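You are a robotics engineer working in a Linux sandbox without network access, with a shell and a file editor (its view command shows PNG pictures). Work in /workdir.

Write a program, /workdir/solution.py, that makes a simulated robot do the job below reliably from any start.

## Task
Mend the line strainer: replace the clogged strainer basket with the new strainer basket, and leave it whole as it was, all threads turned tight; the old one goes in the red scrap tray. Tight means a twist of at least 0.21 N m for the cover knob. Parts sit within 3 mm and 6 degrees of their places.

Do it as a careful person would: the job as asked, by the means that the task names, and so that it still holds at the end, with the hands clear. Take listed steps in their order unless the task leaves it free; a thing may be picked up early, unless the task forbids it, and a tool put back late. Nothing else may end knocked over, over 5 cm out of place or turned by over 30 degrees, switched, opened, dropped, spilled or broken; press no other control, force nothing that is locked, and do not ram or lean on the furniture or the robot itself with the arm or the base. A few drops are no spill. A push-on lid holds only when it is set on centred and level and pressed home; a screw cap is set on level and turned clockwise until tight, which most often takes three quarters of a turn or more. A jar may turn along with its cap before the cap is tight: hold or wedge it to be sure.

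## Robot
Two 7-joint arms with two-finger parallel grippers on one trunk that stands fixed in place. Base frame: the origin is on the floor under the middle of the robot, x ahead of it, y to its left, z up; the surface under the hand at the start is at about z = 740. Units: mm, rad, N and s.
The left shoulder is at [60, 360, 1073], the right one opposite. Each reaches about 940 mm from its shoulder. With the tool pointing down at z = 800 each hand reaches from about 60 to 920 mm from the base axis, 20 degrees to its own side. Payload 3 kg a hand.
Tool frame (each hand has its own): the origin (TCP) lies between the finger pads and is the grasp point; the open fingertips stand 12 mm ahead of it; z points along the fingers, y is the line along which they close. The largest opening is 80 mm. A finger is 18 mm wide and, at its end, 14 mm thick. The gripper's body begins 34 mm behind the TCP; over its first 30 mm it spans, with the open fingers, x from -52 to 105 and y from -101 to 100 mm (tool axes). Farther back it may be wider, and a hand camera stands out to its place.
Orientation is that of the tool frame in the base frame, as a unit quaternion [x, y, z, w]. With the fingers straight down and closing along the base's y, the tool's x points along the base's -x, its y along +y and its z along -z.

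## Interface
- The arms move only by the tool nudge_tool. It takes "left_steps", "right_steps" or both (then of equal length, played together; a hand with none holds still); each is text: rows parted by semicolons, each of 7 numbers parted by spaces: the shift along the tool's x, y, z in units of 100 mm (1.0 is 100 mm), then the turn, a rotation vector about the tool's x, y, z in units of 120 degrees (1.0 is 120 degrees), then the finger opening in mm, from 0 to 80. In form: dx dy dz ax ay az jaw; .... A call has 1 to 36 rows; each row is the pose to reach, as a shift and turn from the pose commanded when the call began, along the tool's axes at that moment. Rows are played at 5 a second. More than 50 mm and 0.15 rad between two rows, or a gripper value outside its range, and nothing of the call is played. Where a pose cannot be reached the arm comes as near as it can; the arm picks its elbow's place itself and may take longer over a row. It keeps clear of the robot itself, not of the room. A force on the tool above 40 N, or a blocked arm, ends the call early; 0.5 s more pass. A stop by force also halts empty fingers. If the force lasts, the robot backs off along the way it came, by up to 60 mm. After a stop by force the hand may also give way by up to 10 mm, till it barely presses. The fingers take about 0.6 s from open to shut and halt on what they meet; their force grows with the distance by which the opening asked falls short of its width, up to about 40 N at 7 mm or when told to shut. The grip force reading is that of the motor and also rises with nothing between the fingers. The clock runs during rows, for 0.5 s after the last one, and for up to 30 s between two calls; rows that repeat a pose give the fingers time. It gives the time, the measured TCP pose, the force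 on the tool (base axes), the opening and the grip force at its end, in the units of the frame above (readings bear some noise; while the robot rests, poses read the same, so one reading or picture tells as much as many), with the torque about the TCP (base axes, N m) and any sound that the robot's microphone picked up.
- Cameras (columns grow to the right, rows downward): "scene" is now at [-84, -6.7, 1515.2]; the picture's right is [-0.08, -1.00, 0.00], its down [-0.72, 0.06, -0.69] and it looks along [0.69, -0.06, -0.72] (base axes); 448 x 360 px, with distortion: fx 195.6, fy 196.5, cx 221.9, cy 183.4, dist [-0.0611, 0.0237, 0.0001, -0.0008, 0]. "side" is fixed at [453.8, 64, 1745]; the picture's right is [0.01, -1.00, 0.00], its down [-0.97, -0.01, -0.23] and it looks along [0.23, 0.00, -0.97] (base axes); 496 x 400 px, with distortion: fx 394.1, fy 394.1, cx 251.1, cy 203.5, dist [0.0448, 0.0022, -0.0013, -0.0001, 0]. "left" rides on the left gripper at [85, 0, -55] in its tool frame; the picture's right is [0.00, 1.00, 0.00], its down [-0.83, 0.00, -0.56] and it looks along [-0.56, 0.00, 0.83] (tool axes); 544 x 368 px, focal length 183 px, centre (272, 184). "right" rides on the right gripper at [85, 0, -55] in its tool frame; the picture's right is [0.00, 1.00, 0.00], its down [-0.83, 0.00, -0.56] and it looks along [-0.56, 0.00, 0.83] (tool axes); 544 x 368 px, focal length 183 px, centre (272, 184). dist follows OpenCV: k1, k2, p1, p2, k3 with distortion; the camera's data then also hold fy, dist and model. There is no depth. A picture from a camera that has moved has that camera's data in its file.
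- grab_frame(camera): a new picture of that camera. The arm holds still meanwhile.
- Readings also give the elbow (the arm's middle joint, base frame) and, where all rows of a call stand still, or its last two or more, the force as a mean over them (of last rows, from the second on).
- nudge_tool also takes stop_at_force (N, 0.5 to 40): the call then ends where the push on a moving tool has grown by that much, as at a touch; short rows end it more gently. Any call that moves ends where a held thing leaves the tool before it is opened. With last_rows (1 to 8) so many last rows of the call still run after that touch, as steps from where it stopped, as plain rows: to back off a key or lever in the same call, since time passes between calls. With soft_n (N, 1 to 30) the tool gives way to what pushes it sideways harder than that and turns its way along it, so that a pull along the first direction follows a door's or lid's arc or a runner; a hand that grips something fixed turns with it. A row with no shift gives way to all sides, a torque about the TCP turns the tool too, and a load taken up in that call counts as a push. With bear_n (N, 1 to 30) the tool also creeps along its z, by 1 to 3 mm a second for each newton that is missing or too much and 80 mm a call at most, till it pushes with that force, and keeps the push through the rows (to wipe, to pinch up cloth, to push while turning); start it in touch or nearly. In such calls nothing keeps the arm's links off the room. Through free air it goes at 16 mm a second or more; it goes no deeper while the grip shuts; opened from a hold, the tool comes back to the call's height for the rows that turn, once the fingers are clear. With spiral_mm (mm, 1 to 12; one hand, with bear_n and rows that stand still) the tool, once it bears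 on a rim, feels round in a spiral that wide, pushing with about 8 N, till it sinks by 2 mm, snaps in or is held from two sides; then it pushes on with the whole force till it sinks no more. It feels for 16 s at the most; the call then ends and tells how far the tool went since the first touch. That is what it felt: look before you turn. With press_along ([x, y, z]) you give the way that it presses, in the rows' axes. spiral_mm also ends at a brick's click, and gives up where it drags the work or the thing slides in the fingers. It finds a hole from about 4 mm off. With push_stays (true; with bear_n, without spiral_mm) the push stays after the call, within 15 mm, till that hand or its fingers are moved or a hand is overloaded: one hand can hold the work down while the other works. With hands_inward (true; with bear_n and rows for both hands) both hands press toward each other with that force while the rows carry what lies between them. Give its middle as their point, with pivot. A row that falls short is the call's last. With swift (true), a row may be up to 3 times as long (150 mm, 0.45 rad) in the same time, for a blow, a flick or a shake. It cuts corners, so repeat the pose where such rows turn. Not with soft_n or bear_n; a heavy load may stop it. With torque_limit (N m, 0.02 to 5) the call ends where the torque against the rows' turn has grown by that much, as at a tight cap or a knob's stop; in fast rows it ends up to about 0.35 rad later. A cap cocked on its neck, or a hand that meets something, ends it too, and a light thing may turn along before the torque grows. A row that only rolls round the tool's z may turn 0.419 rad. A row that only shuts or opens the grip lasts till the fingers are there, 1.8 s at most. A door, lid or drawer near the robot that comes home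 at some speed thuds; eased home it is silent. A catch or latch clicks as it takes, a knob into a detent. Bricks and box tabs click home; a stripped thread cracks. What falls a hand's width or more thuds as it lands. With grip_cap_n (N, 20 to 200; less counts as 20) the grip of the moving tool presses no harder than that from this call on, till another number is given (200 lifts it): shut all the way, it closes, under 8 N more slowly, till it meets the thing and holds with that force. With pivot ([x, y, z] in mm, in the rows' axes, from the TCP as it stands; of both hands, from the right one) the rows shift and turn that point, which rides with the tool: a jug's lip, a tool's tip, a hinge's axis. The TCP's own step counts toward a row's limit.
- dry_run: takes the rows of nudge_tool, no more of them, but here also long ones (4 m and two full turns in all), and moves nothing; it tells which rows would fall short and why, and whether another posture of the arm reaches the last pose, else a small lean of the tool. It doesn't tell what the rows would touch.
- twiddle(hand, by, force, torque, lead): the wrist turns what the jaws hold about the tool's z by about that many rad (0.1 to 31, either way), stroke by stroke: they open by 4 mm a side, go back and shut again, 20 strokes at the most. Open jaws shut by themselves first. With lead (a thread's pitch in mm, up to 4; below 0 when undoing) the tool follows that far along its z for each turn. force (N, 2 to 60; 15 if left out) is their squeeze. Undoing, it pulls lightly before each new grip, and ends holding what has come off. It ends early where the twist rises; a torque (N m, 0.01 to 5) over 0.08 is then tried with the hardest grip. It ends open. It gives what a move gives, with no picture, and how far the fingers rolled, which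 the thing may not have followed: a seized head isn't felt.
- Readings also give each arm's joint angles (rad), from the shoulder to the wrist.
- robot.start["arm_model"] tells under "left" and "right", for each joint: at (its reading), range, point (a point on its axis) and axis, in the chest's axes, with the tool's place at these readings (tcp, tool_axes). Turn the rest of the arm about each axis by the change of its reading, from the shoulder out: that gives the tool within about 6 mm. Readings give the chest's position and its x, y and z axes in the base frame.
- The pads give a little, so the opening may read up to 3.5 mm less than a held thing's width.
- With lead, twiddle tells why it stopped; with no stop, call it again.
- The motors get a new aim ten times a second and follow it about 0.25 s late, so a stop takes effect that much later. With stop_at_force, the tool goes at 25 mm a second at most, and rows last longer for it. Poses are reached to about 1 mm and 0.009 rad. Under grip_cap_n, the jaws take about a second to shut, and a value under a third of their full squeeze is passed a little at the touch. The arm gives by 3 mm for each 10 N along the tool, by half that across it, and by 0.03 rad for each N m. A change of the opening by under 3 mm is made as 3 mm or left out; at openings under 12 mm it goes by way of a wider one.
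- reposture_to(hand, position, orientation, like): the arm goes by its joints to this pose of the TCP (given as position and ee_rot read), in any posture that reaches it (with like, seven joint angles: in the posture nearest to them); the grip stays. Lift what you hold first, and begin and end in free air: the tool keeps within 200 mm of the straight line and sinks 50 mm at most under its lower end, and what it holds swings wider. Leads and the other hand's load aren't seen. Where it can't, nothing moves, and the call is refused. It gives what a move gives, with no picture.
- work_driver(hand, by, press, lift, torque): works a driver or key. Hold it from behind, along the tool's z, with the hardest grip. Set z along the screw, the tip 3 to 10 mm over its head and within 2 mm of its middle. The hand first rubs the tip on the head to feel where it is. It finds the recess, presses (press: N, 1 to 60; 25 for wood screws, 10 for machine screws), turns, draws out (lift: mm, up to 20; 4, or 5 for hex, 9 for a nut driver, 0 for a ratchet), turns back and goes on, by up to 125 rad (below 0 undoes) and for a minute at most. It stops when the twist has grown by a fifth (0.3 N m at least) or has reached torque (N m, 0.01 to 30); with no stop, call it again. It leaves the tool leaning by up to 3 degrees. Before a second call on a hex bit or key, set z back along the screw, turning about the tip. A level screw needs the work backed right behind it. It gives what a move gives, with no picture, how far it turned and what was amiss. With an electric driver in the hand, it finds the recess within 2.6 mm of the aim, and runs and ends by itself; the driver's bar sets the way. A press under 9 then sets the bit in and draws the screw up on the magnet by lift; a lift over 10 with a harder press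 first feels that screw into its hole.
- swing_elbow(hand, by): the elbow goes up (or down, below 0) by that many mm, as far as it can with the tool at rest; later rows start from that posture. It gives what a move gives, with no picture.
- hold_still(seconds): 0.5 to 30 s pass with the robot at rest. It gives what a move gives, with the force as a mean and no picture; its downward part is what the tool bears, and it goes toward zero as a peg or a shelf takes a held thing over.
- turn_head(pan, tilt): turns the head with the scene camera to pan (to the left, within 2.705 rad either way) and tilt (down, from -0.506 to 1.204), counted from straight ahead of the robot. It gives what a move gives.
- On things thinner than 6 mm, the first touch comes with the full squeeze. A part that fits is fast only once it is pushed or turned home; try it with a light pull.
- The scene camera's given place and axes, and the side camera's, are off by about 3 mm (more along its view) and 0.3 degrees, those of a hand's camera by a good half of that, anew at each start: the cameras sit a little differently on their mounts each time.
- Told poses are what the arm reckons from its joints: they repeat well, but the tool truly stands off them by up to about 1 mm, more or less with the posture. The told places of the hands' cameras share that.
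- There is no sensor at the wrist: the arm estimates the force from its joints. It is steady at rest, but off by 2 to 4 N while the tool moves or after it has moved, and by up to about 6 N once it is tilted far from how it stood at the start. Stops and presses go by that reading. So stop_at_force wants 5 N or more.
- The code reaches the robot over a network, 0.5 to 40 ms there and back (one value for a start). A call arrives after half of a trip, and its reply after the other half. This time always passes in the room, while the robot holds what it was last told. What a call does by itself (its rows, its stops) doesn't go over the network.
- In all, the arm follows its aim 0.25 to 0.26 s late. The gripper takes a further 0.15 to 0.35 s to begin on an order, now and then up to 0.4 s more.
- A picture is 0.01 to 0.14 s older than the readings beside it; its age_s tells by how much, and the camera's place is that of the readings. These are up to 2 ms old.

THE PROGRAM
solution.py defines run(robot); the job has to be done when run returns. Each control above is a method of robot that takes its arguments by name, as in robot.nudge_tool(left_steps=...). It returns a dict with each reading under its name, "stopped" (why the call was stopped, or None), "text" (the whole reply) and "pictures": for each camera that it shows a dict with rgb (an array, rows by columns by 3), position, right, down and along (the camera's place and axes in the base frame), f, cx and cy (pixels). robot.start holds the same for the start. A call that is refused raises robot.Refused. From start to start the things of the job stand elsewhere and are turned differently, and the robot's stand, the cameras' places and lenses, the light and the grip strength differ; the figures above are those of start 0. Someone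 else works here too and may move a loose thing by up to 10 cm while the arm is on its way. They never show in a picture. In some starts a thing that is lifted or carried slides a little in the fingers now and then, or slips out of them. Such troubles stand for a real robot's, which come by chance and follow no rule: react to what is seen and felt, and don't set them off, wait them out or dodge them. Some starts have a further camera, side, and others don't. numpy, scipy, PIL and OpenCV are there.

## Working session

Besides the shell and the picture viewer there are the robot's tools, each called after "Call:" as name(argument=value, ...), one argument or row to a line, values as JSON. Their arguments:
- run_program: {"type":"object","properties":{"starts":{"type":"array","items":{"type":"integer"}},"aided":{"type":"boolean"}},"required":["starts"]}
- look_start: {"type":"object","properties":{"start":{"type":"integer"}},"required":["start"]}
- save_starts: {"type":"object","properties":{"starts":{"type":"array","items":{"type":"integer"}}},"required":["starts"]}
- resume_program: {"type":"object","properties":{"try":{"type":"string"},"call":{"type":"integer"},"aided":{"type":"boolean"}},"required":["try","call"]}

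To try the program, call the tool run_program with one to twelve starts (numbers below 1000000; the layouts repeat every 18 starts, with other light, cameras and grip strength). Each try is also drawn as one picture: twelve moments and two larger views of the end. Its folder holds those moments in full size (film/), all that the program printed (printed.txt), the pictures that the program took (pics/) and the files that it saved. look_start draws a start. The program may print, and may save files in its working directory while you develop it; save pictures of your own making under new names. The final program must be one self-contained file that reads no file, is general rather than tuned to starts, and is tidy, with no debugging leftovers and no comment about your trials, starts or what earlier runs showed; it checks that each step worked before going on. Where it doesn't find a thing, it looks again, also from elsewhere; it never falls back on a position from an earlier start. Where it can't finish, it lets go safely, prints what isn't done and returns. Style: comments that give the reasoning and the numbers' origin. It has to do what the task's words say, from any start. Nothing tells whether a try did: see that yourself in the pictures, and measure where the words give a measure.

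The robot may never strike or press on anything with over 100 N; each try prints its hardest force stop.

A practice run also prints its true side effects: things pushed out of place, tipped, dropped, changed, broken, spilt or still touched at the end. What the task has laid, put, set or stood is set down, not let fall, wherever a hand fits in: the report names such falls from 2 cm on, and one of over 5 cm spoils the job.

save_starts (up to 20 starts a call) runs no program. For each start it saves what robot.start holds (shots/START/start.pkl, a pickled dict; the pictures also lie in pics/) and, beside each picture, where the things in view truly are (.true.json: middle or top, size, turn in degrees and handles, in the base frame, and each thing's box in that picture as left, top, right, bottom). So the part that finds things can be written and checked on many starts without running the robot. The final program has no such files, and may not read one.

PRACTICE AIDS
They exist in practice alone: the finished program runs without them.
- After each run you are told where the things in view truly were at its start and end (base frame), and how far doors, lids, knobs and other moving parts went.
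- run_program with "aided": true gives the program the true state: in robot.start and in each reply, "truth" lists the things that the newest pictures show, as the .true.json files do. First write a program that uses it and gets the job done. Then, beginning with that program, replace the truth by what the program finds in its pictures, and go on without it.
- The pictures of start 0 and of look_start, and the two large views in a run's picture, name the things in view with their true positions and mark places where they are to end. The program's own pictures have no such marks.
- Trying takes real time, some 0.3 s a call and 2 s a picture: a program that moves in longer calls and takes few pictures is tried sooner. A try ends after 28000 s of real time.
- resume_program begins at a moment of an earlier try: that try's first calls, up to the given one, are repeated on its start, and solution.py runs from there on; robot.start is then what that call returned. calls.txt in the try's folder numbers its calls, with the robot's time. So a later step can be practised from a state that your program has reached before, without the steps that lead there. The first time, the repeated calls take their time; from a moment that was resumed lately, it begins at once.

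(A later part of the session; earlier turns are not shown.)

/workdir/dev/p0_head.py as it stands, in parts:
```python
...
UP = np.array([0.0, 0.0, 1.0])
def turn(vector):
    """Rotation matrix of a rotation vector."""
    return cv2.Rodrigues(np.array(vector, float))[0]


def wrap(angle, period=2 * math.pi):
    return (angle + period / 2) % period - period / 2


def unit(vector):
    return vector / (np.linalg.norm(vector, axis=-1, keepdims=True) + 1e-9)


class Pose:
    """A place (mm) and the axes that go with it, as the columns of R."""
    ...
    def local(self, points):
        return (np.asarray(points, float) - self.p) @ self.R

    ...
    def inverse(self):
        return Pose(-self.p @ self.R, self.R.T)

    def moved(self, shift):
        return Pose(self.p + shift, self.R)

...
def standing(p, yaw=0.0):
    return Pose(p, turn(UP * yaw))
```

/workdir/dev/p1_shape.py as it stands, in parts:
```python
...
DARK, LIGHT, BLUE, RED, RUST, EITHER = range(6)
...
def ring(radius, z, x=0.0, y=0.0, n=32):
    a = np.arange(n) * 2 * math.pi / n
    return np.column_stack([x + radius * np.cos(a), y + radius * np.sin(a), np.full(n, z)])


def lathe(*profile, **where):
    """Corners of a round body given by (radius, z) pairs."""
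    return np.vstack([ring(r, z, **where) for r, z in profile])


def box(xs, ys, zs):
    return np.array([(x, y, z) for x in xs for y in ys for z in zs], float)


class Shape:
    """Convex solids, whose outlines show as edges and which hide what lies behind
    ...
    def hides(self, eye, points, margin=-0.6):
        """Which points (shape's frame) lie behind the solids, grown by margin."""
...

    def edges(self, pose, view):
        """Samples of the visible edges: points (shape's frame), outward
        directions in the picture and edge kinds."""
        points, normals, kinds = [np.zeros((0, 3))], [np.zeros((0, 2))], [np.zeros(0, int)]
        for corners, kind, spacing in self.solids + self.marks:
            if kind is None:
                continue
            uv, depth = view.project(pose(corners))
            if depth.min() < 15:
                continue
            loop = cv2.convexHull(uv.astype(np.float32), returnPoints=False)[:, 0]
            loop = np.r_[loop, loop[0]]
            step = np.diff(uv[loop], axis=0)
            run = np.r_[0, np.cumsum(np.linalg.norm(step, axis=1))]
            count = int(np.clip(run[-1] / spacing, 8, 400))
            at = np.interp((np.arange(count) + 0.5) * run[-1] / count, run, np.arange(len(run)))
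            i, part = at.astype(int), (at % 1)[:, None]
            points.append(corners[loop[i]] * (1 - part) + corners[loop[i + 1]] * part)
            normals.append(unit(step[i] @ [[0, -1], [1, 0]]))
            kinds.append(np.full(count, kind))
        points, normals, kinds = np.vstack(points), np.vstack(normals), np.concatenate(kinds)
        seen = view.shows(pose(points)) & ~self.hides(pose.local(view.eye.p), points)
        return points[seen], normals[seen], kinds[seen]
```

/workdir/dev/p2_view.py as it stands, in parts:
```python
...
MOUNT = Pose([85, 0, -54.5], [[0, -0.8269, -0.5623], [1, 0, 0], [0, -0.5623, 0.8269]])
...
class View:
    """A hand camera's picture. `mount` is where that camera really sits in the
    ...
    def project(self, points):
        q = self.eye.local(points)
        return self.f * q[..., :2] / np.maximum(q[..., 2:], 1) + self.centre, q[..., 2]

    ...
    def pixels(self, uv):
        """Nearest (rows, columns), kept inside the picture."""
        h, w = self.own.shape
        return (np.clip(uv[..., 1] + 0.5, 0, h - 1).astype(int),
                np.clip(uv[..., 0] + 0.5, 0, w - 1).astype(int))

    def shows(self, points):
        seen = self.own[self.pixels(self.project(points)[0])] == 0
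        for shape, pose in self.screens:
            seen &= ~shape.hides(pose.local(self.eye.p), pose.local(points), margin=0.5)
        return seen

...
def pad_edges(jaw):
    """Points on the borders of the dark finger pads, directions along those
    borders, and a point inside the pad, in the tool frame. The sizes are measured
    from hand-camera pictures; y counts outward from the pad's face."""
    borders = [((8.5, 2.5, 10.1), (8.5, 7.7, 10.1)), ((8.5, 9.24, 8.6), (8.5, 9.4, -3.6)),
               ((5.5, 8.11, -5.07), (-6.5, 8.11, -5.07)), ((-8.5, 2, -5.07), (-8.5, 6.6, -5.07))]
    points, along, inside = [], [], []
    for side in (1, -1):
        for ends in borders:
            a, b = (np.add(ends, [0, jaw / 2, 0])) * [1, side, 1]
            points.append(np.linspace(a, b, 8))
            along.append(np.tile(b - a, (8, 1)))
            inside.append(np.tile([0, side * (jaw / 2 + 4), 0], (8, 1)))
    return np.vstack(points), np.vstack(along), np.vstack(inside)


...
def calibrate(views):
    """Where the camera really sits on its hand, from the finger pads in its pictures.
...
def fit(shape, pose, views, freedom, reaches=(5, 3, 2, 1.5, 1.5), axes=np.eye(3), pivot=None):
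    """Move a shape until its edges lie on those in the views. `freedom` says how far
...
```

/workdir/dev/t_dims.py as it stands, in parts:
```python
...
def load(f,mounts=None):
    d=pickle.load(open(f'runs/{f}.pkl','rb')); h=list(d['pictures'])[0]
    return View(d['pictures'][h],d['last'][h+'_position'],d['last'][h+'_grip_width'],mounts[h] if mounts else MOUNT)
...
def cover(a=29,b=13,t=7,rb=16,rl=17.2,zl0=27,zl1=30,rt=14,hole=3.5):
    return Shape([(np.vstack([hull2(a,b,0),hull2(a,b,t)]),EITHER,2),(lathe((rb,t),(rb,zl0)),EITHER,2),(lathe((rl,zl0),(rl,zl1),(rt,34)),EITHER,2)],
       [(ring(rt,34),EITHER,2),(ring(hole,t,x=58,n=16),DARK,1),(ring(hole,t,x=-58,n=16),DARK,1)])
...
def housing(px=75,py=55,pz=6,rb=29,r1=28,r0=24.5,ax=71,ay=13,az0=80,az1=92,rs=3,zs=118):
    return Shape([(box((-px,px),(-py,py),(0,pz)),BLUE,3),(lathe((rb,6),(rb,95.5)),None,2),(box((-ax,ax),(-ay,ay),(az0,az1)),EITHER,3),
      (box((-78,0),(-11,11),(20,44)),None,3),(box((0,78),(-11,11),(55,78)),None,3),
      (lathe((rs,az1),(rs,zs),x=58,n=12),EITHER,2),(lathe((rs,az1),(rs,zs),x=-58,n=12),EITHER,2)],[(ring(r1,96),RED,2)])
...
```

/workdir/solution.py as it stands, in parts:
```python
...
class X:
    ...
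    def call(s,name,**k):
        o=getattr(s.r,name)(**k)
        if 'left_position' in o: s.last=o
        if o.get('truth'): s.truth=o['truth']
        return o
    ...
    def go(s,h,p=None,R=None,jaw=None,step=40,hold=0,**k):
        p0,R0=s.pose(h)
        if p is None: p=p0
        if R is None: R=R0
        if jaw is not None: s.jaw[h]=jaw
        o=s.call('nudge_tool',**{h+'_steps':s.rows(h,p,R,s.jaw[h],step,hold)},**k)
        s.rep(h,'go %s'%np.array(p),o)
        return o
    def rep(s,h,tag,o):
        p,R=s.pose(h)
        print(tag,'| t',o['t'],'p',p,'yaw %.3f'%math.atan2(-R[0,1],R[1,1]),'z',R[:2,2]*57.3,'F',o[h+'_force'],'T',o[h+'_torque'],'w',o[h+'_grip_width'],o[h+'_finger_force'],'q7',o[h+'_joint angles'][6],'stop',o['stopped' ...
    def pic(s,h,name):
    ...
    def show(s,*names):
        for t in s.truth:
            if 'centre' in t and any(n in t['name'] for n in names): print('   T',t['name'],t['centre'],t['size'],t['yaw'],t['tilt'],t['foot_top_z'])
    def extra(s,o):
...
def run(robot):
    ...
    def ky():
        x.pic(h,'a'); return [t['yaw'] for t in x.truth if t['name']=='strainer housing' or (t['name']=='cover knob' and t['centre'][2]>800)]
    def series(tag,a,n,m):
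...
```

View /workdir/v/a.png

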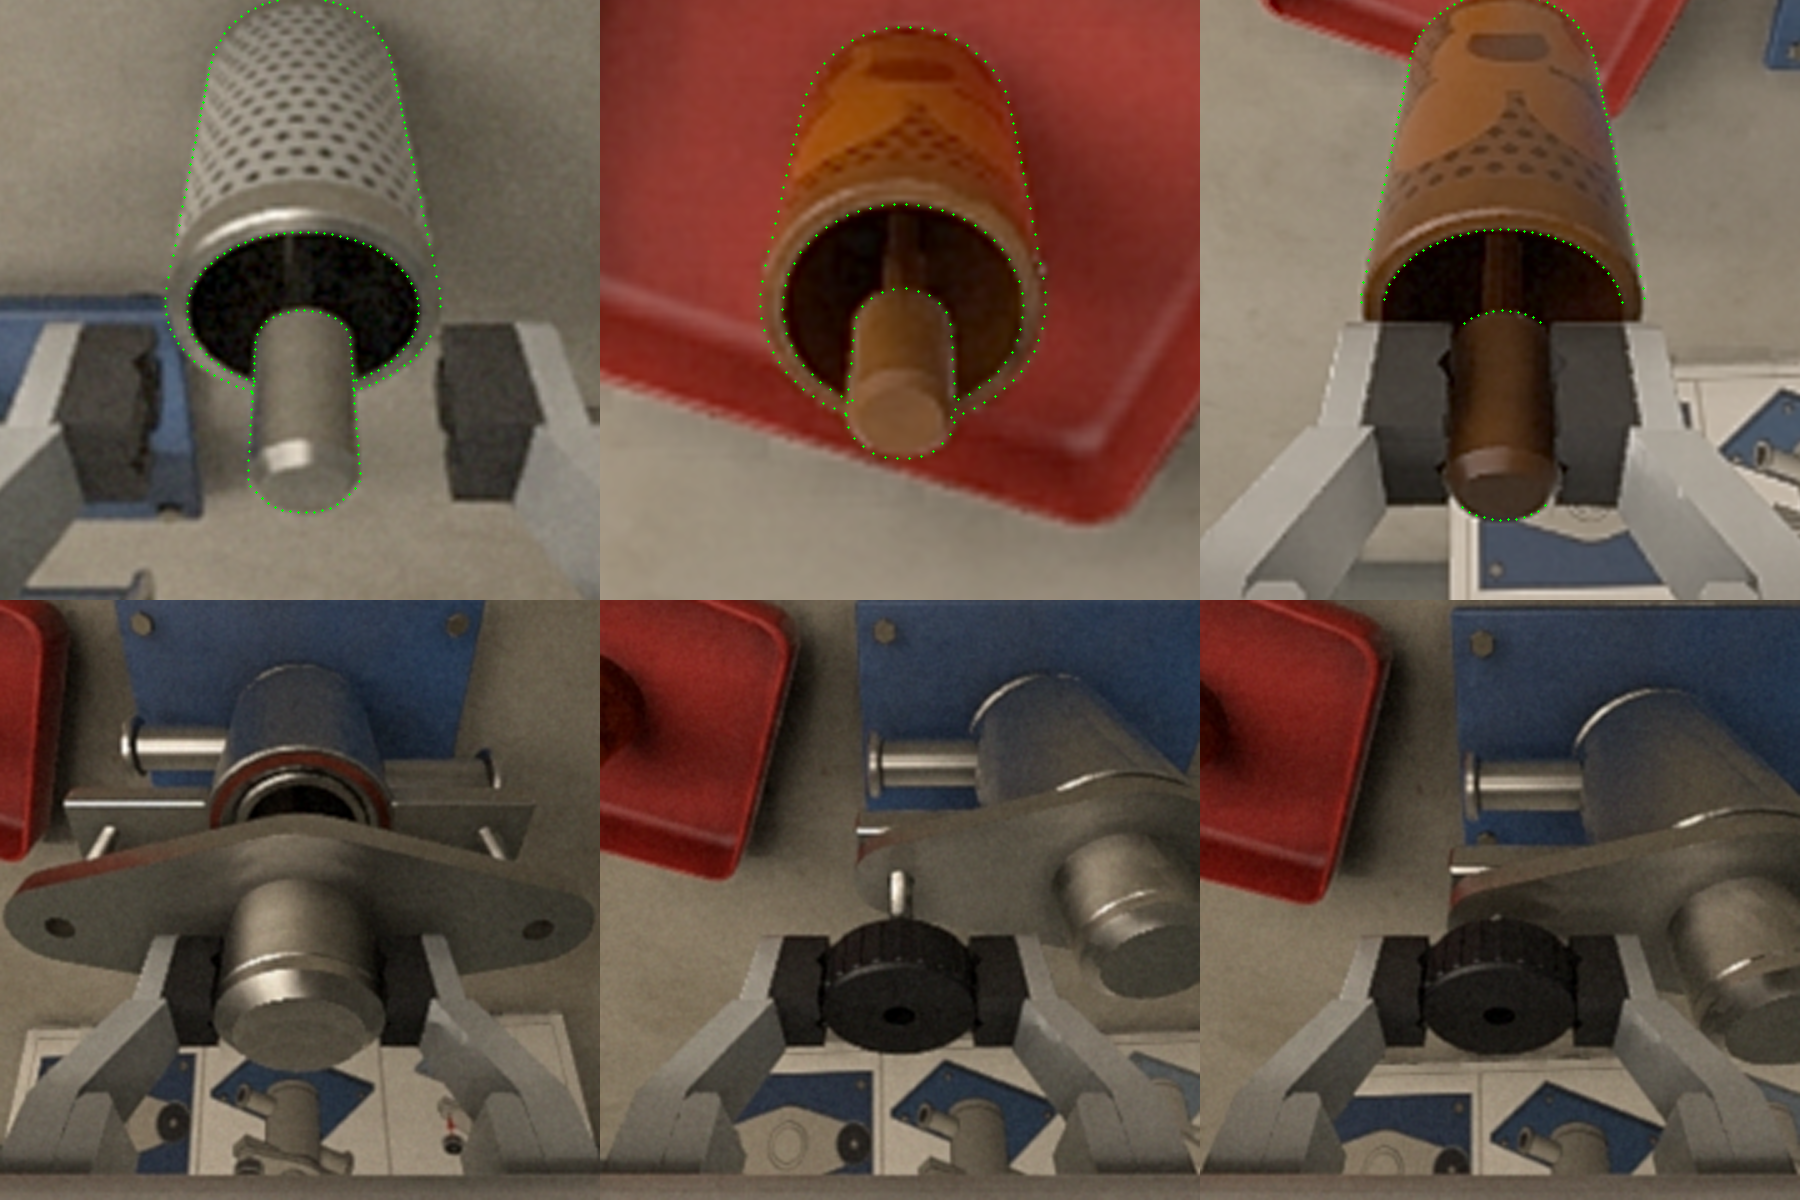

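```bash
cd /workdir; python - <<'E'
import re
s=open('dev/p1_shape.py').read()
s=s.replace("seen = view.shows(pose(points)) &","seen = view.shows(pose(points), self) &")
s=s.replace('''    def edges(self, pose, view):''','''    def distance(self, points):
        """How far the points (shape's frame) lie outside the solids, at least."""
        return np.min([(points @ faces[:, :3].T + faces[:, 3]).max(1) for faces in self.faces], axis=0)

    def edges(self, pose, view):''')
open('dev/p1_shape.py','w').write(s)
s=open('dev/p2_view.py').read()
s=s.replace('''    def shows(self, points):
        seen = self.own[self.pixels(self.project(points)[0])] == 0
        for shape, pose in self.screens:
            seen &= ~shape.hides(pose.local(self.eye.p), pose.local(points), margin=0.5)
''','''    def shows(self, points, of=None):
        """Which points are in plain sight; the shape that they are `of` doesn't hide them."""
        seen = self.own[self.pixels(self.project(points)[0])] == 0
        for shape, pose in self.screens:
            if shape is not of:
                seen &= ~shape.hides(pose.local(self.eye.p), pose.local(points), margin=0.3)
''')
open('dev/p2_view.py','w').write(s)
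E
cat > dev/p3_parts.py <<'E'


# ---------------------------------------------------------------------------
# The parts (mm; measured in hand-camera pictures; z counts from each part's foot)
# ---------------------------------------------------------------------------

TABLE = 740.0        # height of the work surface, from the robot's data
STUD = 58.0          # the studs stand this far either way along the housing's x
STUD_TOP = 118.0
RIM = 96.0           # where the cover lies on the housing
COVER_PLATE = 7.0
BASKET_SEAT = 22.0   # where a basket stands in the housing
THREAD = 6.0         # a knob rises this far before it is free, at 1 mm a turn
TRAY_FLOOR = 4.0


def housing_shape():
    studs = [(lathe((3, 95), (3, STUD_TOP - 0.5), x=x, n=12), EITHER, 2) for x in (STUD, -STUD)]
    return Shape([(box((-74, 74), (-54, 54), (0, 11)), BLUE, 3),
                  (lathe((29, 11), (29, RIM - 1.5)), None, 0),
                  (box((-70, 70), (-11, 11), (82, 94.5)), EITHER, 3),
                  (box((-78, 78), (-13, 13), (20, 80)), None, 0)] + studs,   # the pipes
                 [(ring(28.1, RIM), RED, 2), (ring(24.9, RIM), BLUE, 2)])


def cover_shape():
    plate = np.vstack([np.vstack([ring(29.3, z), ring(13.1, z, x=STUD, n=20), ring(13.1, z, x=-STUD, n=20)])
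                       for z in (0, COVER_PLATE - 0.3)])
    return Shape([(plate, EITHER, 2), (lathe((16.5, 7), (16.5, 27)), EITHER, 2),
                  (lathe((16.9, 27), (16.9, 31), (12.3, 34)), EITHER, 2)],
                 [(ring(12.3, 34), EITHER, 2)]
                 + [(ring(3.4, COVER_PLATE, x=x, n=16), DARK, 1) for x in (STUD, -STUD)])


def knob_shape():
    return Shape([(lathe((15.1, 5.6), (16.1, 6.6), (16.1, 16.7), (14.5, 18)), DARK, 2),
                  (lathe((8, 0), (8, 6)), None, 0)])


def basket_shape():
    return Shape([(lathe((21, 0), (21.2, 70), (20.2, 71)), EITHER, 2),
                  (lathe((7, 75.5), (7, 96.5), (4.8, 99)), EITHER, 2)],
                 [(ring(18, 71), DARK, 2)])


def tray_shape():
    corners = [ring(12, z, x=x, y=y, n=12) for x in (-63, 63) for y in (-53, 53) for z in (0, 30)]
    return Shape([(np.vstack(corners), RED, 3)])


class Part:
    """A thing of the job and what is known of it. `grip` is the height at which it is
    taken, `width` its width there and `jaw` the opening with which the hand comes."""

    def __init__(self, name, shape, grip=0.0, width=0.0, jaw=0.0):
        self.name, self.shape, self.grip, self.width, self.jaw = name, shape, grip, width, jaw
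        self.height = self.shape.points[:, 2].max()
        self.pose = None

    @property
    def top(self):
        return self.pose(self.shape.points)[:, 2].max()
E
cat > dev/p4_arm.py <<'E'


# ---------------------------------------------------------------------------
# Moving an arm
# ---------------------------------------------------------------------------

DOWN = np.diag([-1.0, 1.0, -1.0])   # fingers down, camera on the side of -x
FINGERTIP = 12.0
TOUCH = 6.0    # N; the force reading is off by up to 4 N while the arm moves


class Trouble(Exception):
    """A step did not work."""


class Dropped(Trouble):
    """What the hand held has left it."""


def tilt_of(axes):
    """The least rotation that takes fingers that point straight down to these."""
    axis = np.cross(-UP, axes[:, 2])
    return unit(axis) * math.atan2(np.linalg.norm(axis), -axes[2, 2])


class Arm:
    """One arm. Its `roll` is the hand's turn about the fingers, anticlockwise from
    above, and 0 with the camera toward the shoulder: the last joint alone sets it."""

    def __init__(self, robot, readings, name):
        self.robot, self.readings, self.name = robot, readings, name
        self.side = 1 if name == "left" else -1
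        model = robot.start["arm_model"][name]
        self.shoulder = np.add(readings["chest position"], model["point"][0] @ np.array(readings["chest axes"]))
        low, high = sorted(self.side * np.array(model["range"][6]))
        self.rolls = low + 0.15, high - 0.15   # at the joint's very end the hand drifts off its place
        self.jaw = self.read("grip_width")
        self.mount = MOUNT
        self.load = self.in_hand = None

    def read(self, what):
        return np.array(self.readings[f"{self.name}_{what}"], float)

    @property
    def pose(self):
        return Pose(self.read("position"), Rotation.from_quat(self.read("ee_rot")).as_matrix())

    def bearing(self, p):
        return math.atan2(p[1] - self.shoulder[1], p[0] - self.shoulder[0])

    def at(self, p, roll=0.0, lean=0.0):
        """The hand at p, its fingers leaning away from the shoulder by `lean`."""
        return Pose(p, turn(UP * self.bearing(p)) @ turn([0, -lean, 0]) @ turn(UP * roll) @ DOWN)

    def roll_of(self, pose):
        middle = np.mean(self.rolls)
        upright = Pose(pose.p, turn(-tilt_of(pose.R)) @ pose.R @ DOWN)
        return wrap(upright.yaw - self.bearing(pose.p) - middle) + middle

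    def reaches(self, pose):
        """From the arm's model: the wrist lies 207 mm behind the TCP and 88 mm toward
        the shoulder; stretched out it is 719 mm from the shoulder."""
        along = pose.R[:, 2]
        back = self.shoulder - pose.p
        wrist = pose.p - 207 * along + 88 * unit(back - along * (back @ along))
        return np.linalg.norm(wrist - self.shoulder) < 708 and self.rolls[0] <= self.roll_of(pose) <= self.rolls[1]

    def play(self, rows, **feel):
        """Play (shift, rotation vector) rows; gives why they were stopped, if they were."""
        text = "; ".join(" ".join(f"{v:.5f}" for v in (*np.divide(shift, 100), *np.divide(spin, 2 * math.pi / 3), self.jaw))
                         for shift, spin in rows)
        reply = self.robot.nudge_tool(**{f"{self.name}_steps": text}, **feel)
        self.readings.update(reply)
        if self.load is not None:
            self.load.pose = self.pose @ self.in_hand
            if self.read("grip_width") < self.load.width - 6:
                part, self.load = self.load, None
                raise Dropped(f"the {part.name} left the fingers")
        return reply["stopped"]

    def move(self, goal, step=40.0, rest=0, **feel):
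        """Go straight to a pose, turning the way that the last joint allows."""
        while True:
            here = self.pose
            a, b = (np.r_[q.p, tilt_of(q.R), self.roll_of(q)] for q in (here, goal))
            swing = np.linalg.norm((b - a)[3:6]) + abs(b[6] - a[6] + self.bearing(goal.p) - self.bearing(here.p))
            count = int(max(np.linalg.norm(goal.p - here.p) / step, swing / 0.12)) + 1
            rows = []
            for i in range(1, min(count, 32) + 1):
                v = a + (b - a) * i / count
                axes = turn(v[3:6]) @ turn(UP * (v[6] + self.bearing(v))) @ DOWN
                rows.append((here.local(v[:3]), Rotation.from_matrix(here.R.T @ axes).as_rotvec()))
            stopped = self.play(rows + rows[-1:] * rest, **feel)
            if stopped or count <= 32:
                return stopped

    def go(self, goal, step=40.0, within=1.5):
        """A move through free air, made good until it ends `within` so many mm."""
        for _ in range(4):
            stopped = self.move(goal, step, rest=2)
            if stopped:
                raise Trouble(f"the {self.name} arm was stopped on its way: {stopped}")
            off = goal.inverse() @ self.pose
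            miss = np.linalg.norm(off.p) + 60 * np.linalg.norm(Rotation.from_matrix(off.R).as_rotvec())
            if miss < within:
                return
        if miss > 3:
            raise Trouble(f"the {self.name} arm falls {miss:.0f} mm short")

    def feel(self, shift, force=TOUCH):
        """Shift the hand slowly; tells whether it met something."""
        return self.move(self.pose.moved(shift), step=5, rest=1, stop_at_force=force) is not None

    def spin(self, angle, step=0.4, rest=0, **feel):
        """Roll about the fingers, anticlockwise from above; gives why it stopped, if it did."""
        count = int(abs(angle) / step) + 1
        rows = [(np.zeros(3), -UP * angle * i / count) for i in range(1, count + 1)]
        return self.play(rows + rows[-1:] * rest, **feel)

    def set_jaw(self, jaw):
        self.jaw = jaw
        self.play([(np.zeros(3), np.zeros(3))])
        return float(self.read("grip_width"))
E
cat > dev/j1.py <<'E'

# first aided job, for collecting data only
import pickle
np.set_printoptions(precision=1,suppress=True,linewidth=200)
class Tap:
    def __init__(s,robot): s.r=robot; s.start=robot.start; s.Refused=robot.Refused; s.truth=robot.start.get('truth'); s.n=0; s.t=0; s.log=open('log.txt','w')
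    def __getattr__(s,name):
        def f(**k):
            o=getattr(s.r,name)(**k); s.n+=1
            if o.get('truth'): s.truth=o['truth']
            s.t=o.get('t',s.t)
            extra=[l for l in o['text'].split('\n') if not l.startswith(('left_','right_','chest','head','t:'))]
            h='left' if 'left_steps' in k else 'right'
            if name=='nudge_tool':
                s.log.write('%d t%.1f %s %s p%s F%s T%s w%s q7 %s %s\n'%(s.n,s.t,h,{a:b for a,b in k.items() if 'steps' not in a},o[h+'_position'],o[h+'_force'],o[h+'_torque'],o[h+'_grip_width'],o[h+'_joint angles'][6],extra))
            s.log.write('      '+' '.join('%s%s y%d t%d'%(t['name'][:3]+t['name'][-3:],[int(c) for c in t['centre']],t['yaw'],t['tilt']) for t in s.truth if 'centre' in t)+'\n'); s.log.flush()
            return o
        return f
class Job:
    def __init__(s,robot):
        s.robot=robot; s.readings=dict(robot.start)
        s.arms=[Arm(robot,s.readings,n) for n in ('left','right')]
        s.housing=Part('strainer housing',housing_shape()); s.tray=Part('red scrap tray',tray_shape())
        s.cover=Part('strainer cover',cover_shape(),26,33.8,48)
        s.knobs=[Part('cover knob',knob_shape(),14,31,40) for _ in range(2)]
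        s.old=Part('clogged strainer basket',basket_shape(),91,13.3,34); s.new=Part('new strainer basket',basket_shape(),91,13.3,34)
        s.parts=[s.housing,s.tray,s.cover,*s.knobs,s.old,s.new]; s.k=0; s.arm=None
    def true(s,part):
        c=[t for t in s.robot.truth if t['name']==part.name and 'centre' in t]
        if not c: return None
        if len(c)>1 or part.name=='cover knob':
            c.sort(key=lambda t:np.linalg.norm(np.array(t['centre'][:2])-part.pose.p[:2]))
        t=c[0]; part.tilt=t['tilt']
        return standing(t['centre'][:2]+[t['foot_top_z'][0]],math.radians(t['yaw']))
    def look(s,arm,tag=''):
        o=s.robot.grab_frame(camera=arm.name); pic=dict(o['pictures'][arm.name])
        s.k+=1
        pickle.dump(dict(picture=pic,hand=arm.name,tcp=arm.pose.p,jaw=float(arm.read('grip_width')),truth=s.robot.truth,mount=(arm.mount.p,arm.mount.R),
            poses=[None if p.pose is None else (p.pose.p,p.pose.R) for p in s.parts],load=None if arm.load is None else s.parts.index(arm.load),call=s.robot.n),open('%03d_%s.pkl'%(s.k,tag),'wb'))
        return View(pic,arm.pose.p,float(arm.read('grip_width')),arm.mount,[(p.shape,p.pose) for p in s.parts if p.pose is not None])
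    def use(s,arm):
        if s.arm is not arm:
            for o in s.arms:
                if o is not arm:
                    o.go(o.pose.moved(UP*max(0,950-o.pose.p[2])),within=9); o.go(o.at([450,o.side*430,1000]),within=9)
        s.arm=arm
    def travel(s,arm,goal):
        s.use(arm); hang=12 if arm.load is None else max(12,arm.load.grip)
        z=max(TABLE+ (118 if hang>50 else 130)+hang+14,goal.p[2]); here=arm.pose
        if np.linalg.norm((goal.p-here.p)[:2])>12:
            if here.p[2]<z-3: arm.go(here.moved(UP*(z-here.p[2])),step=25,within=5)
            arm.go(goal.moved(UP*(z-goal.p[2])),within=5)
        arm.go(goal,step=25,within=0.5)
    def locate(s,part,views,tag):
        t=s.true(part)
        if t is None: t=part.pose
        free=[3,3,1,0,0,0.03 if part in (s.housing,s.cover,s.tray) else 0]
        p,share=fit(part.shape,t,views,free)
        d=p.p-t.p; print('   %s %s fit-truth'%(tag,part.name),d,'yaw %.2f'%(57.3*wrap(p.yaw-t.yaw)),'share %.2f'%share, 'MOVED %s'%(t.p-part.pose.p) if np.linalg.norm((t.p-part.pose.p)[:2])>3 else '')
        if part is s.cover: p=standing(p.p,part.pose.yaw+wrap(p.yaw-part.pose.yaw,math.pi))
        part.pose=p if np.linalg.norm(d)<2.5 else t
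    def close_in(s,part,arm,hover,tag,two=True,also=()):
        for i in range(4):
            goal=hover(); s.travel(arm,goal); views=[s.look(arm,tag)]; s.locate(part,views,tag)
            if np.linalg.norm(hover().p-goal.p)<5: break
        if two:
            r=arm.roll_of(arm.pose); a=math.pi if r+math.pi<arm.rolls[1] else -math.pi
            arm.spin(a,rest=3); views.append(s.look(arm,tag+'b')); s.locate(part,views,tag+'2')
        return views
    def grip(s,arm,part):
        f=arm.read('force'); w=arm.set_jaw(0); print('   grip',part.name,w,arm.read('finger_force'),'dF',(arm.read('force')-f)@arm.pose.R)
        if abs(w-part.width)>3: raise Trouble('missed '+part.name)
    def hold(s,arm,part):
        arm.load=part; arm.in_hand=arm.pose.inverse()@part.pose
    def release(s,arm):
        part,arm.load=arm.load,None; arm.set_jaw(part.jaw); arm.go(arm.pose.moved(UP*(part.height-part.grip+22)),step=15,within=5)
    def check_hand(s,arm,tag):
        part=arm.load; v=s.look(arm,tag); before=part.pose
        p,share=fit(part.shape,v.tool@arm.in_hand,[v],[2,.5,1,.02,.1,.03 if part is s.cover else 0],axes=v.tool.R,pivot=v.tool.p)
        ih=v.tool.inverse()@p; t=s.true(part)
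        print('   hand',tag,part.name,'shift',ih.p-arm.in_hand.p,'rot',57.3*Rotation.from_matrix(ih.R@arm.in_hand.R.T).as_rotvec(),'share %.2f'%share,'truth-belief',None if t is None else (t.p-before.p,part.tilt))
    def take(s,part,arm,lean=0,roll=0,two=False):
        s.use(arm); arm.set_jaw(part.jaw)
        if part is s.cover:
            ori=lambda p:min([Pose(p,turn(UP*(part.pose.yaw+k*math.pi/2))@DOWN) for k in (1,-1)],key=lambda q:abs(arm.roll_of(q)))
        else: ori=lambda p:arm.at(p,roll,lean)
        s.close_in(part,arm,lambda:ori(part.pose([0,0,part.height+22])),'take',two)
        if two: arm.spin(arm.roll_of(ori(arm.pose.p))-arm.roll_of(arm.pose))
        goal=ori(part.pose([0,0,part.grip+(part in s.knobs)])); arm.go(goal.moved(UP*(arm.pose.p[2]-goal.p[2])),within=.5)
        if arm.feel(goal.p-arm.pose.p): raise Trouble('met something')
        arm.go(goal,within=.5); s.grip(arm,part); s.hold(arm,part); s.check_hand(arm,'gripped')
        arm.feel(UP*30,15)
    def put(s,arm,target,lean=0,clear=12,into=None):
        part=arm.load
        def hand():
            t=target()
            if part is s.cover: return t@arm.in_hand.inverse()
            q=arm.at(t([0,0,part.grip]),0,lean); return Pose(t.p-q.R@arm.in_hand.p,q.R)
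        if into is not None:
            s.close_in(into,arm,lambda:hand().moved(UP*clear),'put',two=lean==0 and into is s.housing)
            if into is s.housing and lean==0: arm.spin(arm.roll_of(hand())-arm.roll_of(arm.pose))
        s.travel(arm,hand().moved(UP*clear)); s.check_hand(arm,'before put')
        if into is s.housing and part in s.knobs+[s.cover]: arm.go(hand().moved(UP*(TABLE+STUD_TOP+3-target().p[2])),within=.3)
        met=arm.feel(UP*(hand().p[2]-arm.pose.p[2]-5)); gap=arm.pose.p[2]-hand().p[2]
        print('   put',part.name,met,'gap %.1f'%gap,arm.read('force'))
        if gap>3:
            arm.play([(np.zeros(3),np.zeros(3))]*3,bear_n=8,spiral_mm=3); print('   spiral',s.readings['text'].split('\n')[-2:], 'gap %.1f'%(arm.pose.p[2]-hand().p[2]),arm.pose.p-hand().p)
            arm.feel(UP*(hand().p[2]-arm.pose.p[2]-5)); print('   gap %.1f'%(arm.pose.p[2]-hand().p[2]))
        part.pose=standing(np.r_[part.pose.p[:2],target().p[2]],part.pose.yaw)
    def arm_for(s,*pts):
        for lean in np.radians([0,10,15,20,25,30,35]):
            c=[a for a in ([s.arm] if s.arm else [])+s.arms if all(a.reaches(a.at(p,0,lean)) for p in pts)]
            if c: return c[0],lean
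        raise Trouble('out of reach')
    def stud(s,i,z): return s.housing.pose([STUD*(1-2*i),0,z])
    def spot(s,arm):
        for y in (330,420,510):
            for x in (470,560,650):
                p=np.array([x,arm.side*y,TABLE])
                if all(np.linalg.norm((q.pose.p-p)[:2])>(89 if q in s.knobs else 200 if q in(s.housing,s.tray) else 145) for q in s.parts if q is not arm.load): return p
    def strokes(s,arm,knob,sign,total,z0):
        lo,hi=arm.rolls; done=0; c=knob.pose.p.copy()
        while done<total:
            arm.load=None; arm.set_jaw(40); arm.spin((lo if sign>0 else hi)-arm.roll_of(arm.pose),rest=1)
            z=z0+sign*min(THREAD,done/2/math.pi)
            arm.go(arm.at([c[0],c[1],z+13.7],lo if sign>0 else hi),within=.5); s.grip(arm,knob) if done==0 else arm.set_jaw(0)
            r=arm.roll_of(arm.pose)
            st=arm.spin(sign*(hi-lo),**({} if sign>0 else dict(torque_limit=.3,step=.4 if done<30 else .16)))
            done+=abs(arm.roll_of(arm.pose)-r)
            if st: print('   stop at %.1f'%done,st[:40],arm.read('torque'))
            if st and sign<0 and done>30: break
        return done
    def unscrew(s,i):
        knob=s.knobs[i]; arm,_=s.arm_for(s.stud(i,160)); s.use(arm); arm.set_jaw(40)
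        def hover():
            return arm.at(knob.pose([0,0,42]),arm.rolls[0]+math.pi)
        v=s.close_in(knob,arm,hover,'knob'); s.locate(s.housing,v,'knob')
        arm.feel(UP*-26); z0=knob.pose.p[2]; s.strokes(arm,knob,1,42,z0)
        knob.pose=standing(arm.pose.p-UP*13.7); s.hold(arm,knob); print('   lift',arm.feel(UP*22),arm.read('force')); s.check_hand(arm,'off')
        arm.spin(-arm.roll_of(arm.pose)); p=s.spot(arm); s.put(arm,lambda:standing(p)); s.release(arm)
    def screw(s,i):
        knob=s.knobs[i]; arm,_=s.arm_for(s.stud(i,160),knob.pose.p+UP*15); s.take(knob,arm,two=True)
        s.put(arm,lambda:standing(s.stud(i,RIM+COVER_PLATE+THREAD)),clear=22,into=s.housing)
        knob.pose=standing(s.stud(i,109)); done=s.strokes(arm,knob,-1,50,knob.pose.p[2])
        T=[]
        for k in range(10):
            if arm.roll_of(arm.pose)<arm.rolls[0]+.05: break
            arm.spin(-.04); T.append(arm.read('torque')[2])
        print('   screwed %.1f'%done,np.round(T,2).tolist())
        knob.pose=standing(s.stud(i,103)); arm.load=knob; s.release(arm)
    def run(s):
        for a in s.arms:
            v=View(s.robot.start['pictures'][a.name],a.pose.p,a.jaw,MOUNT); a.mount,ag=calibrate([v]); print('mount',MOUNT.local(a.mount.p),ag)
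        for p in (s.cover,s.tray,s.new): p.pose=s.true(p)
        s.housing.pose=s.cover.pose.moved(-UP*RIM); s.old.pose=s.housing.pose.moved(UP*BASKET_SEAT)
        for i in (0,1): s.knobs[i].pose=standing(s.stud(i,103))
        for i in (1,0): print('unscrew',i,s.robot.t); s.unscrew(i)
        print('cover off'); arm,_=s.arm_for(s.housing.pose([0,0,160])); s.take(s.cover,arm); p=s.spot(arm); yaw=s.cover.pose.yaw; s.put(arm,lambda:standing(p,yaw)); s.release(arm)
        print('old'); arm,lean=s.arm_for(s.housing.pose([0,0,223]),s.tray.pose([0,0,223])); s.take(s.old,arm,lean,two=lean==0)
        s.put(arm,lambda:standing(s.tray.pose([0,0,TRAY_FLOOR])),lean,clear=50,into=s.tray); s.release(arm)
        print('new'); s.arm=None; arm,lean=s.arm_for(s.housing.pose([0,0,223]),s.new.pose([0,0,223])); s.take(s.new,arm,lean,two=lean==0)
        s.put(arm,lambda:standing(s.housing.pose([0,0,BASKET_SEAT])),lean,clear=RIM-BASKET_SEAT+12,into=s.housing); s.release(arm)
        print('cover on'); arm,_=s.arm_for(s.housing.pose([0,0,160]),s.cover.pose.p+UP*26); s.take(s.cover,arm,two=True)
        s.put(arm,lambda:standing(s.housing.pose([0,0,RIM]),s.housing.pose.yaw),clear=38,into=s.housing); s.release(arm)
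        for i in (1,0): print('screw',i,s.robot.t); s.screw(i)
        for a in s.arms: a.go(a.pose.moved(UP*60),within=30)
def run(robot):
    job=Job(Tap(robot))
    try: job.run()
    except Trouble as e:
        print('TROUBLE',e,'call',job.robot.n,job.readings['stopped'])
        a=job.arm; job.robot.hold_still(seconds=3); job.look(a,'trouble')
        try: a.go(a.at(np.r_[a.pose.p[:2]-[40,0],1000]),within=30)
        except Trouble: pass
        job.look(a,'trouble'); print([(t['name'],t['centre'],t['yaw'],t['tilt']) for t in job.robot.truth if 'centre' in t])
E
cat dev/p0_head.py dev/p1_shape.py dev/p2_view.py dev/p3_parts.py dev/p4_arm.py dev/j1.py > solution.py; python -c "import solution"
```

```text
(no output)
```

Call:
run_program(
  starts=[1],
  aided=true,
)

```text
start 1: the program crashed; ended at 0 s after 1 calls; force stops 0; side effects: none; picture: runs/011_start1/film.png
truly, at the start (base frame, mm): new strainer basket middle [541.0, 130.0, 789.0], turned 115.0 degrees; strainer cover middle [720.0, 100.0, 853.0], turned -90.0 degrees; cover knob middle [720.0, 158.0, 852.0], turned -90.0 degrees; cover knob middle [720.0, 42.0, 852.0], turned -90.0 degrees; red scrap tray top [610.0, -143.0, 744.0], turned -117.0 degrees; red scrap tray middle [610.0, -143.0, 755.0], turned -117.0 degrees; strainer housing middle [720.0, 100.0, 799.0], turned -90.0 degrees
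truly, at the end (base frame, mm): new strainer basket middle [541.0, 130.0, 789.0], turned 115.0 degrees; strainer cover middle [720.0, 100.0, 853.0], turned -90.0 degrees; cover knob middle [720.0, 158.0, 852.0], turned -90.0 degrees; cover knob middle [720.0, 42.0, 852.0], turned -90.0 degrees; red scrap tray top [610.0, -143.0, 744.0], turned -117.0 degrees; red scrap tray middle [610.0, -143.0, 755.0], turned -117.0 degrees; strainer housing middle [720.0, 100.0, 799.0], turned -90.0 degrees
mount [1.  0.5 0.8] 1.0
mount [ 1.1 -1.1 -0.7] 0.96875
unscrew 1 0
Traceback (most recent call last):
  File "solution.py", line 683, in run
    try: job.run()
         ~~~~~~~^^
  File "solution.py", line 671, in run
    for i in (1,0): print('unscrew',i,s.robot.t); s.unscrew(i)
                                                  ~~~~~~~~~^^^
  File "solution.py", line 648, in unscrew
    knob=s.knobs[i]; arm,_=s.arm_for(s.stud(i,160)); s.use(arm); arm.set_jaw(40)
                                                     ~~~~~^^^^^
  File "solution.py", line 559, in use
    o.go(o.pose.moved(UP*max(0,950-o.pose.p[2])),within=9); o.go(o.at([450,o.side*430,1000]),within=9)
    ~~~~^^^^^^^^^^^^^^^^^^^^^^^^^^^^^^^^^^^^^^^^^^^^^^^^^^
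  File "solution.py", line 491, in go
    stopped = self.move(goal, step, rest=2)
  File "solution.py", line 484, in move
    stopped = self.play(rows + rows[-1:] * rest, **feel)
  File "solution.py", line 463, in play
    reply = self.robot.nudge_tool(**{f"{self.name}_steps": text}, **feel)
  File "solution.py", line 523, in f
    o=getattr(s.r,name)(**k); s.n+=1
Refused: 80.1 is not a number from 0 to 80
```

```bash
cd /workdir; sed -i 's/self.jaw = self.read("grip_width")/self.jaw = min(80.0, float(self.read("grip_width")))/' dev/p4_arm.py; cat dev/p0_head.py dev/p1_shape.py dev/p2_view.py dev/p3_parts.py dev/p4_arm.py dev/j1.py > solution.py
```

```text
(no output)
```

Call:
run_program(
  starts=[1],
  aided=true,
)

```text
start 1: the program ran to its end; ended at 814 s after 553 calls; force stops 0; side effects: none; picture: runs/012_start1/film.png
truly, at the start (base frame, mm): new strainer basket middle [541.0, 130.0, 789.0], turned 115.0 degrees; strainer cover middle [720.0, 100.0, 853.0], turned -90.0 degrees; cover knob middle [720.0, 158.0, 852.0], turned -90.0 degrees; cover knob middle [720.0, 42.0, 852.0], turned -90.0 degrees; red scrap tray top [610.0, -143.0, 744.0], turned -117.0 degrees; red scrap tray middle [610.0, -143.0, 755.0], turned -117.0 degrees; strainer housing middle [720.0, 100.0, 799.0], turned -90.0 degrees
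truly, at the end (base frame, mm): new strainer basket middle [720.0, 100.0, 811.0], turned 118.0 degrees; strainer cover middle [720.0, 100.0, 853.0], turned -91.0 degrees; cover knob middle [722.0, 158.0, 852.0], turned 76.0 degrees; cover knob middle [720.0, 42.0, 852.0], turned 92.0 degrees; clogged strainer basket middle [611.0, -144.0, 793.0], turned -111.0 degrees; red scrap tray top [610.0, -143.0, 744.0], turned -117.0 degrees; strainer housing middle [721.0, 100.0, 799.0], turned -91.0 degrees; red scrap tray middle [610.0, -143.0, 755.0], turned -117.0 degrees; leaflet middle [995.0, 3.0, 873.0], turned -92.0 degrees
trainer basket shift [-0.9 -0.   0.7] rot [0.  0.1 0. ] share 0.92 truth-belief (array([-0.3, -0. , -1.4]), 0)
   put new strainer basket True gap 0.5 [1.6 1.1 0.9]
cover on
   take strainer cover fit-truth [ 0.1 -0.3 -0.4] yaw -0.11 share 0.71 
   take2 strainer cover fit-truth [-0.1 -0.3 -0.1] yaw -0.18 share 0.75 
   grip strainer cover 33.8 33.8 dF [0.  0.1 1.4]
   hand gripped strainer cover shift [ 0.  -0.1  0.1] rot [-0.2 -0.4 -0.2] share 0.79 truth-belief (array([-0.9,  0.3,  0.1]), 0)
   put strainer housing fit-truth [ 0.3 -0.1  0.6] yaw -0.01 share 0.83 
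   put2 strainer housing fit-truth [ 0.3 -0.2  0.8] yaw -0.22 share 0.81 
   hand before put strainer cover shift [-0.  -0.   0.3] rot [-0.2 -0.5 -0.2] share 0.83 truth-belief (array([-0.8,  0.5,  0.2]), 0)
   put strainer cover True gap -0.6 [ 1.  -0.1 -3.2]
screw 1 461.6
   take cover knob fit-truth [0.6 0.1 0.3] yaw 0.00 share 0.95 
   take2 cover knob fit-truth [0.7 0.  0.2] yaw 0.00 share 0.93 
   grip cover knob 31.1 34.3 dF [-0.2 -0.3  0. ]
   hand gripped cover knob shift [ 0.6 -0.1 -0.3] rot [ 0.1  0.6 -0. ] share 0.89 truth-belief (array([-0.7, -0. , -0.2]), 0)
   put strainer housing fit-truth [ 0.3  0.1 -0.4] yaw -0.17 share 0.79 
   put2 strainer housing fit-truth [ 0.2  0.1 -0.4] yaw -0.30 share 0.82 
   hand before put cover knob shift [ 0.2 -0.1  0. ] rot [0.  0.6 0. ] share 1.00 truth-belief (array([-0.6,  0.4, -0.4]), 0)
   put cover knob True gap 0.4 [ 2.2 -0.1  1.1]
   grip cover knob 31.3 34.2 dF [-0.2  0.1 -0.3]
   stop at 38.3 stopped in row 3 (left hand): the torque [ 0.2  0.5 -0.3]
   screwed 38.3 [0.25, 0.36, 0.29, 0.32, 0.5, 0.44, 0.54, 0.66, 0.39, 0.55]
screw 0 634.0
   take cover knob fit-truth [0.4 0.3 0.2] yaw 0.00 share 0.94 
   take2 cover knob fit-truth [0.4 0.3 0.2] yaw 0.00 share 0.96 
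   grip cover knob 31.3 33.7 dF [-0.1  0.  -0.5]
   hand gripped cover knob shift [ 0.4  0.1 -0.4] rot [0.1 0.1 0. ] share 0.95 truth-belief (array([-0.4, -0.3, -0.2]), 0)
   put strainer housing fit-truth [ 0.1  0.2 -0.3] yaw 0.14 share 0.79 
   put2 strainer housing fit-truth [ 0.   0.1 -0.2] yaw 0.08 share 0.77 
   hand before put cover knob shift [ 0.1 -0.1 -0.2] rot [0.2 0.2 0. ] share 0.96 truth-belief (array([-0.2, -0. , -0. ]), 0)
   put cover knob True gap 0.3 [1.1 0.5 1.5]
   grip cover knob 30.6 34.2 dF [-0.4 -0.7 -1.9]
   stop at 38.2 stopped in row 3 (left hand): the torque [-0.1  0.2 -0.2]
   screwed 38.2 [0.42, 0.28, 0.31, 0.19, 0.27, 0.11, 0.22, 0.5, 0.51, 0.51]
```

```bash
cd /workdir; cat runs/012_start1/printed.txt
```

```text
mount [1.  0.5 0.9] 1.0
mount [ 1.1 -1.  -0.6] 0.953125
unscrew 1 0
   knob cover knob fit-truth [0.  0.1 0.7] yaw 0.00 share 0.78 
   knob2 cover knob fit-truth [ 0.5 -0.2  0.3] yaw 0.00 share 0.82 
   knob strainer housing fit-truth [ 0.6 -0.4 -0.3] yaw -0.04 share 0.86 
   grip cover knob 30.9 34.2 dF [-1.2  1.2  0.4]
   lift False [ 1.5 -0.4 -1.2]
   hand off cover knob shift [ 0.3  0.  -0.1] rot [-0.   0.9  0. ] share 1.00 truth-belief (array([-0.2,  0. , -0.8]), 0)
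   hand before put cover knob shift [ 0.5  0.1 -0.2] rot [ 0.  1. -0.] share 1.00 truth-belief (array([-0.1, -0.1, -0.6]), 0)
   put cover knob True gap 0.4 [2.2 1.2 0.4]
unscrew 0 135.1
   knob cover knob fit-truth [-0.  -0.2  0.2] yaw 0.00 share 0.86 
   knob2 cover knob fit-truth [ 0.  -0.2  0.1] yaw 0.00 share 0.82 
   knob strainer housing fit-truth [-0.2 -0.5 -0.5] yaw -0.64 share 0.70 
   grip cover knob 30.4 33.8 dF [ 2.1 -1.  -0.9]
   lift False [ 1.3  0.1 -1. ]
   hand off cover knob shift [ 0.5  0.1 -0.2] rot [-0.1  0.5  0. ] share 1.00 truth-belief (array([0.2, 0.4, 0.3]), 0)
   hand before put cover knob shift [ 0.6  0.1 -0.2] rot [0.  0.6 0. ] share 1.00 truth-belief (array([-0.4, -0.3,  0.2]), 0)
   put cover knob True gap 0.1 [ 1.3 -0.2  0. ]
cover off
   take strainer cover fit-truth [ 0.6 -0.1 -0.3] yaw -0.13 share 0.72 
   grip strainer cover 33.8 34.3 dF [ 1.8  1.1 -1.6]
   hand gripped strainer cover shift [-0.  -0.1 -0.2] rot [ 0.3 -0.7  0.2] share 0.71 truth-belief (array([-0.6,  0.1,  0.3]), 0)
   hand before put strainer cover shift [-0.  -0.2 -0.2] rot [ 0.1 -0.7  0.1] share 0.81 truth-belief (array([-0.7,  0.1,  0.1]), 0)
   put strainer cover True gap -0.3 [ 2.2  0.1 -1.2]
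old
   take clogged strainer basket fit-truth [ 0.9 -0.7 -0.1] yaw 0.00 share 0.90 
   take2 clogged strainer basket fit-truth [ 0.2 -0.4  0.5] yaw 0.00 share 0.86 
   grip clogged strainer basket 13.6 34.1 dF [ 0.6 -0.4  1.3]
   hand gripped clogged strainer basket shift [-8.7 -0.5 -0. ] rot [ 0.2 -5.2 -0. ] share 1.00 truth-belief (array([-0.2, -0.6, -0.5]), 0)
   put red scrap tray fit-truth [ 2.  -0.8 -0.8] yaw -0.47 share 0.81 
   hand before put clogged strainer basket shift [-1.1 -0.7  0.8] rot [0.3 0.2 0. ] share 0.92 truth-belief (array([-0.2, -0.1, -1.1]), 0)
   put clogged strainer basket True gap 1.3 [ 0.5 -1.7  0.5]
new
   take new strainer basket fit-truth [ 0.7 -0.7 -0. ] yaw 0.00 share 0.94 
   take2 new strainer basket fit-truth [-0.2 -0.4  0.9] yaw 0.00 share 0.85 
   grip new strainer basket 13.4 34.2 dF [ 0.1 -0.3 -0.1]
   hand gripped new strainer basket shift [ 0.  -0.5  0.2] rot [0.3 0.5 0. ] share 0.85 truth-belief (array([ 0.2,  0.4, -0.9]), 0)
   put strainer housing fit-truth [ 0.1 -0.1  1. ] yaw -0.05 share 0.85 
   put2 strainer housing fit-truth [ 0.3 -0.2  0.5] yaw -0.05 share 0.88 
   hand before put new strainer basket shift [-0.9 -0.   0.7] rot [0.  0.1 0. ] share 0.92 truth-belief (array([-0.3, -0. , -1.4]), 0)
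   put new strainer basket True gap 0.5 [1.6 1.1 0.9]
cover on
   take strainer cover fit-truth [ 0.1 -0.3 -0.4] yaw -0.11 share 0.71 
   take2 strainer cover fit-truth [-0.1 -0.3 -0.1] yaw -0.18 share 0.75 
   grip strainer cover 33.8 33.8 dF [0.  0.1 1.4]
   hand gripped strainer cover shift [ 0.  -0.1  0.1] rot [-0.2 -0.4 -0.2] share 0.79 truth-belief (array([-0.9,  0.3,  0.1]), 0)
   put strainer housing fit-truth [ 0.3 -0.1  0.6] yaw -0.01 share 0.83 
   put2 strainer housing fit-truth [ 0.3 -0.2  0.8] yaw -0.22 share 0.81 
   hand before put strainer cover shift [-0.  -0.   0.3] rot [-0.2 -0.5 -0.2] share 0.83 truth-belief (array([-0.8,  0.5,  0.2]), 0)
   put strainer cover True gap -0.6 [ 1.  -0.1 -3.2]
screw 1 461.6
   take cover knob fit-truth [0.6 0.1 0.3] yaw 0.00 share 0.95 
   take2 cover knob fit-truth [0.7 0.  0.2] yaw 0.00 share 0.93 
   grip cover knob 31.1 34.3 dF [-0.2 -0.3  0. ]
   hand gripped cover knob shift [ 0.6 -0.1 -0.3] rot [ 0.1  0.6 -0. ] share 0.89 truth-belief (array([-0.7, -0. , -0.2]), 0)
   put strainer housing fit-truth [ 0.3  0.1 -0.4] yaw -0.17 share 0.79 
   put2 strainer housing fit-truth [ 0.2  0.1 -0.4] yaw -0.30 share 0.82 
   hand before put cover knob shift [ 0.2 -0.1  0. ] rot [0.  0.6 0. ] share 1.00 truth-belief (array([-0.6,  0.4, -0.4]), 0)
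   put cover knob True gap 0.4 [ 2.2 -0.1  1.1]
   grip cover knob 31.3 34.2 dF [-0.2  0.1 -0.3]
   stop at 38.3 stopped in row 3 (left hand): the torque [ 0.2  0.5 -0.3]
   screwed 38.3 [0.25, 0.36, 0.29, 0.32, 0.5, 0.44, 0.54, 0.66, 0.39, 0.55]
screw 0 634.0
   take cover knob fit-truth [0.4 0.3 0.2] yaw 0.00 share 0.94 
   take2 cover knob fit-truth [0.4 0.3 0.2] yaw 0.00 share 0.96 
   grip cover knob 31.3 33.7 dF [-0.1  0.  -0.5]
   hand gripped cover knob shift [ 0.4  0.1 -0.4] rot [0.1 0.1 0. ] share 0.95 truth-belief (array([-0.4, -0.3, -0.2]), 0)
   put strainer housing fit-truth [ 0.1  0.2 -0.3] yaw 0.14 share 0.79 
   put2 strainer housing fit-truth [ 0.   0.1 -0.2] yaw 0.08 share 0.77 
   hand before put cover knob shift [ 0.1 -0.1 -0.2] rot [0.2 0.2 0. ] share 0.96 truth-belief (array([-0.2, -0. , -0. ]), 0)
   put cover knob True gap 0.3 [1.1 0.5 1.5]
   grip cover knob 30.6 34.2 dF [-0.4 -0.7 -1.9]
   stop at 38.2 stopped in row 3 (left hand): the torque [-0.1  0.2 -0.2]
   screwed 38.2 [0.42, 0.28, 0.31, 0.19, 0.27, 0.11, 0.22, 0.5, 0.51, 0.51]
```

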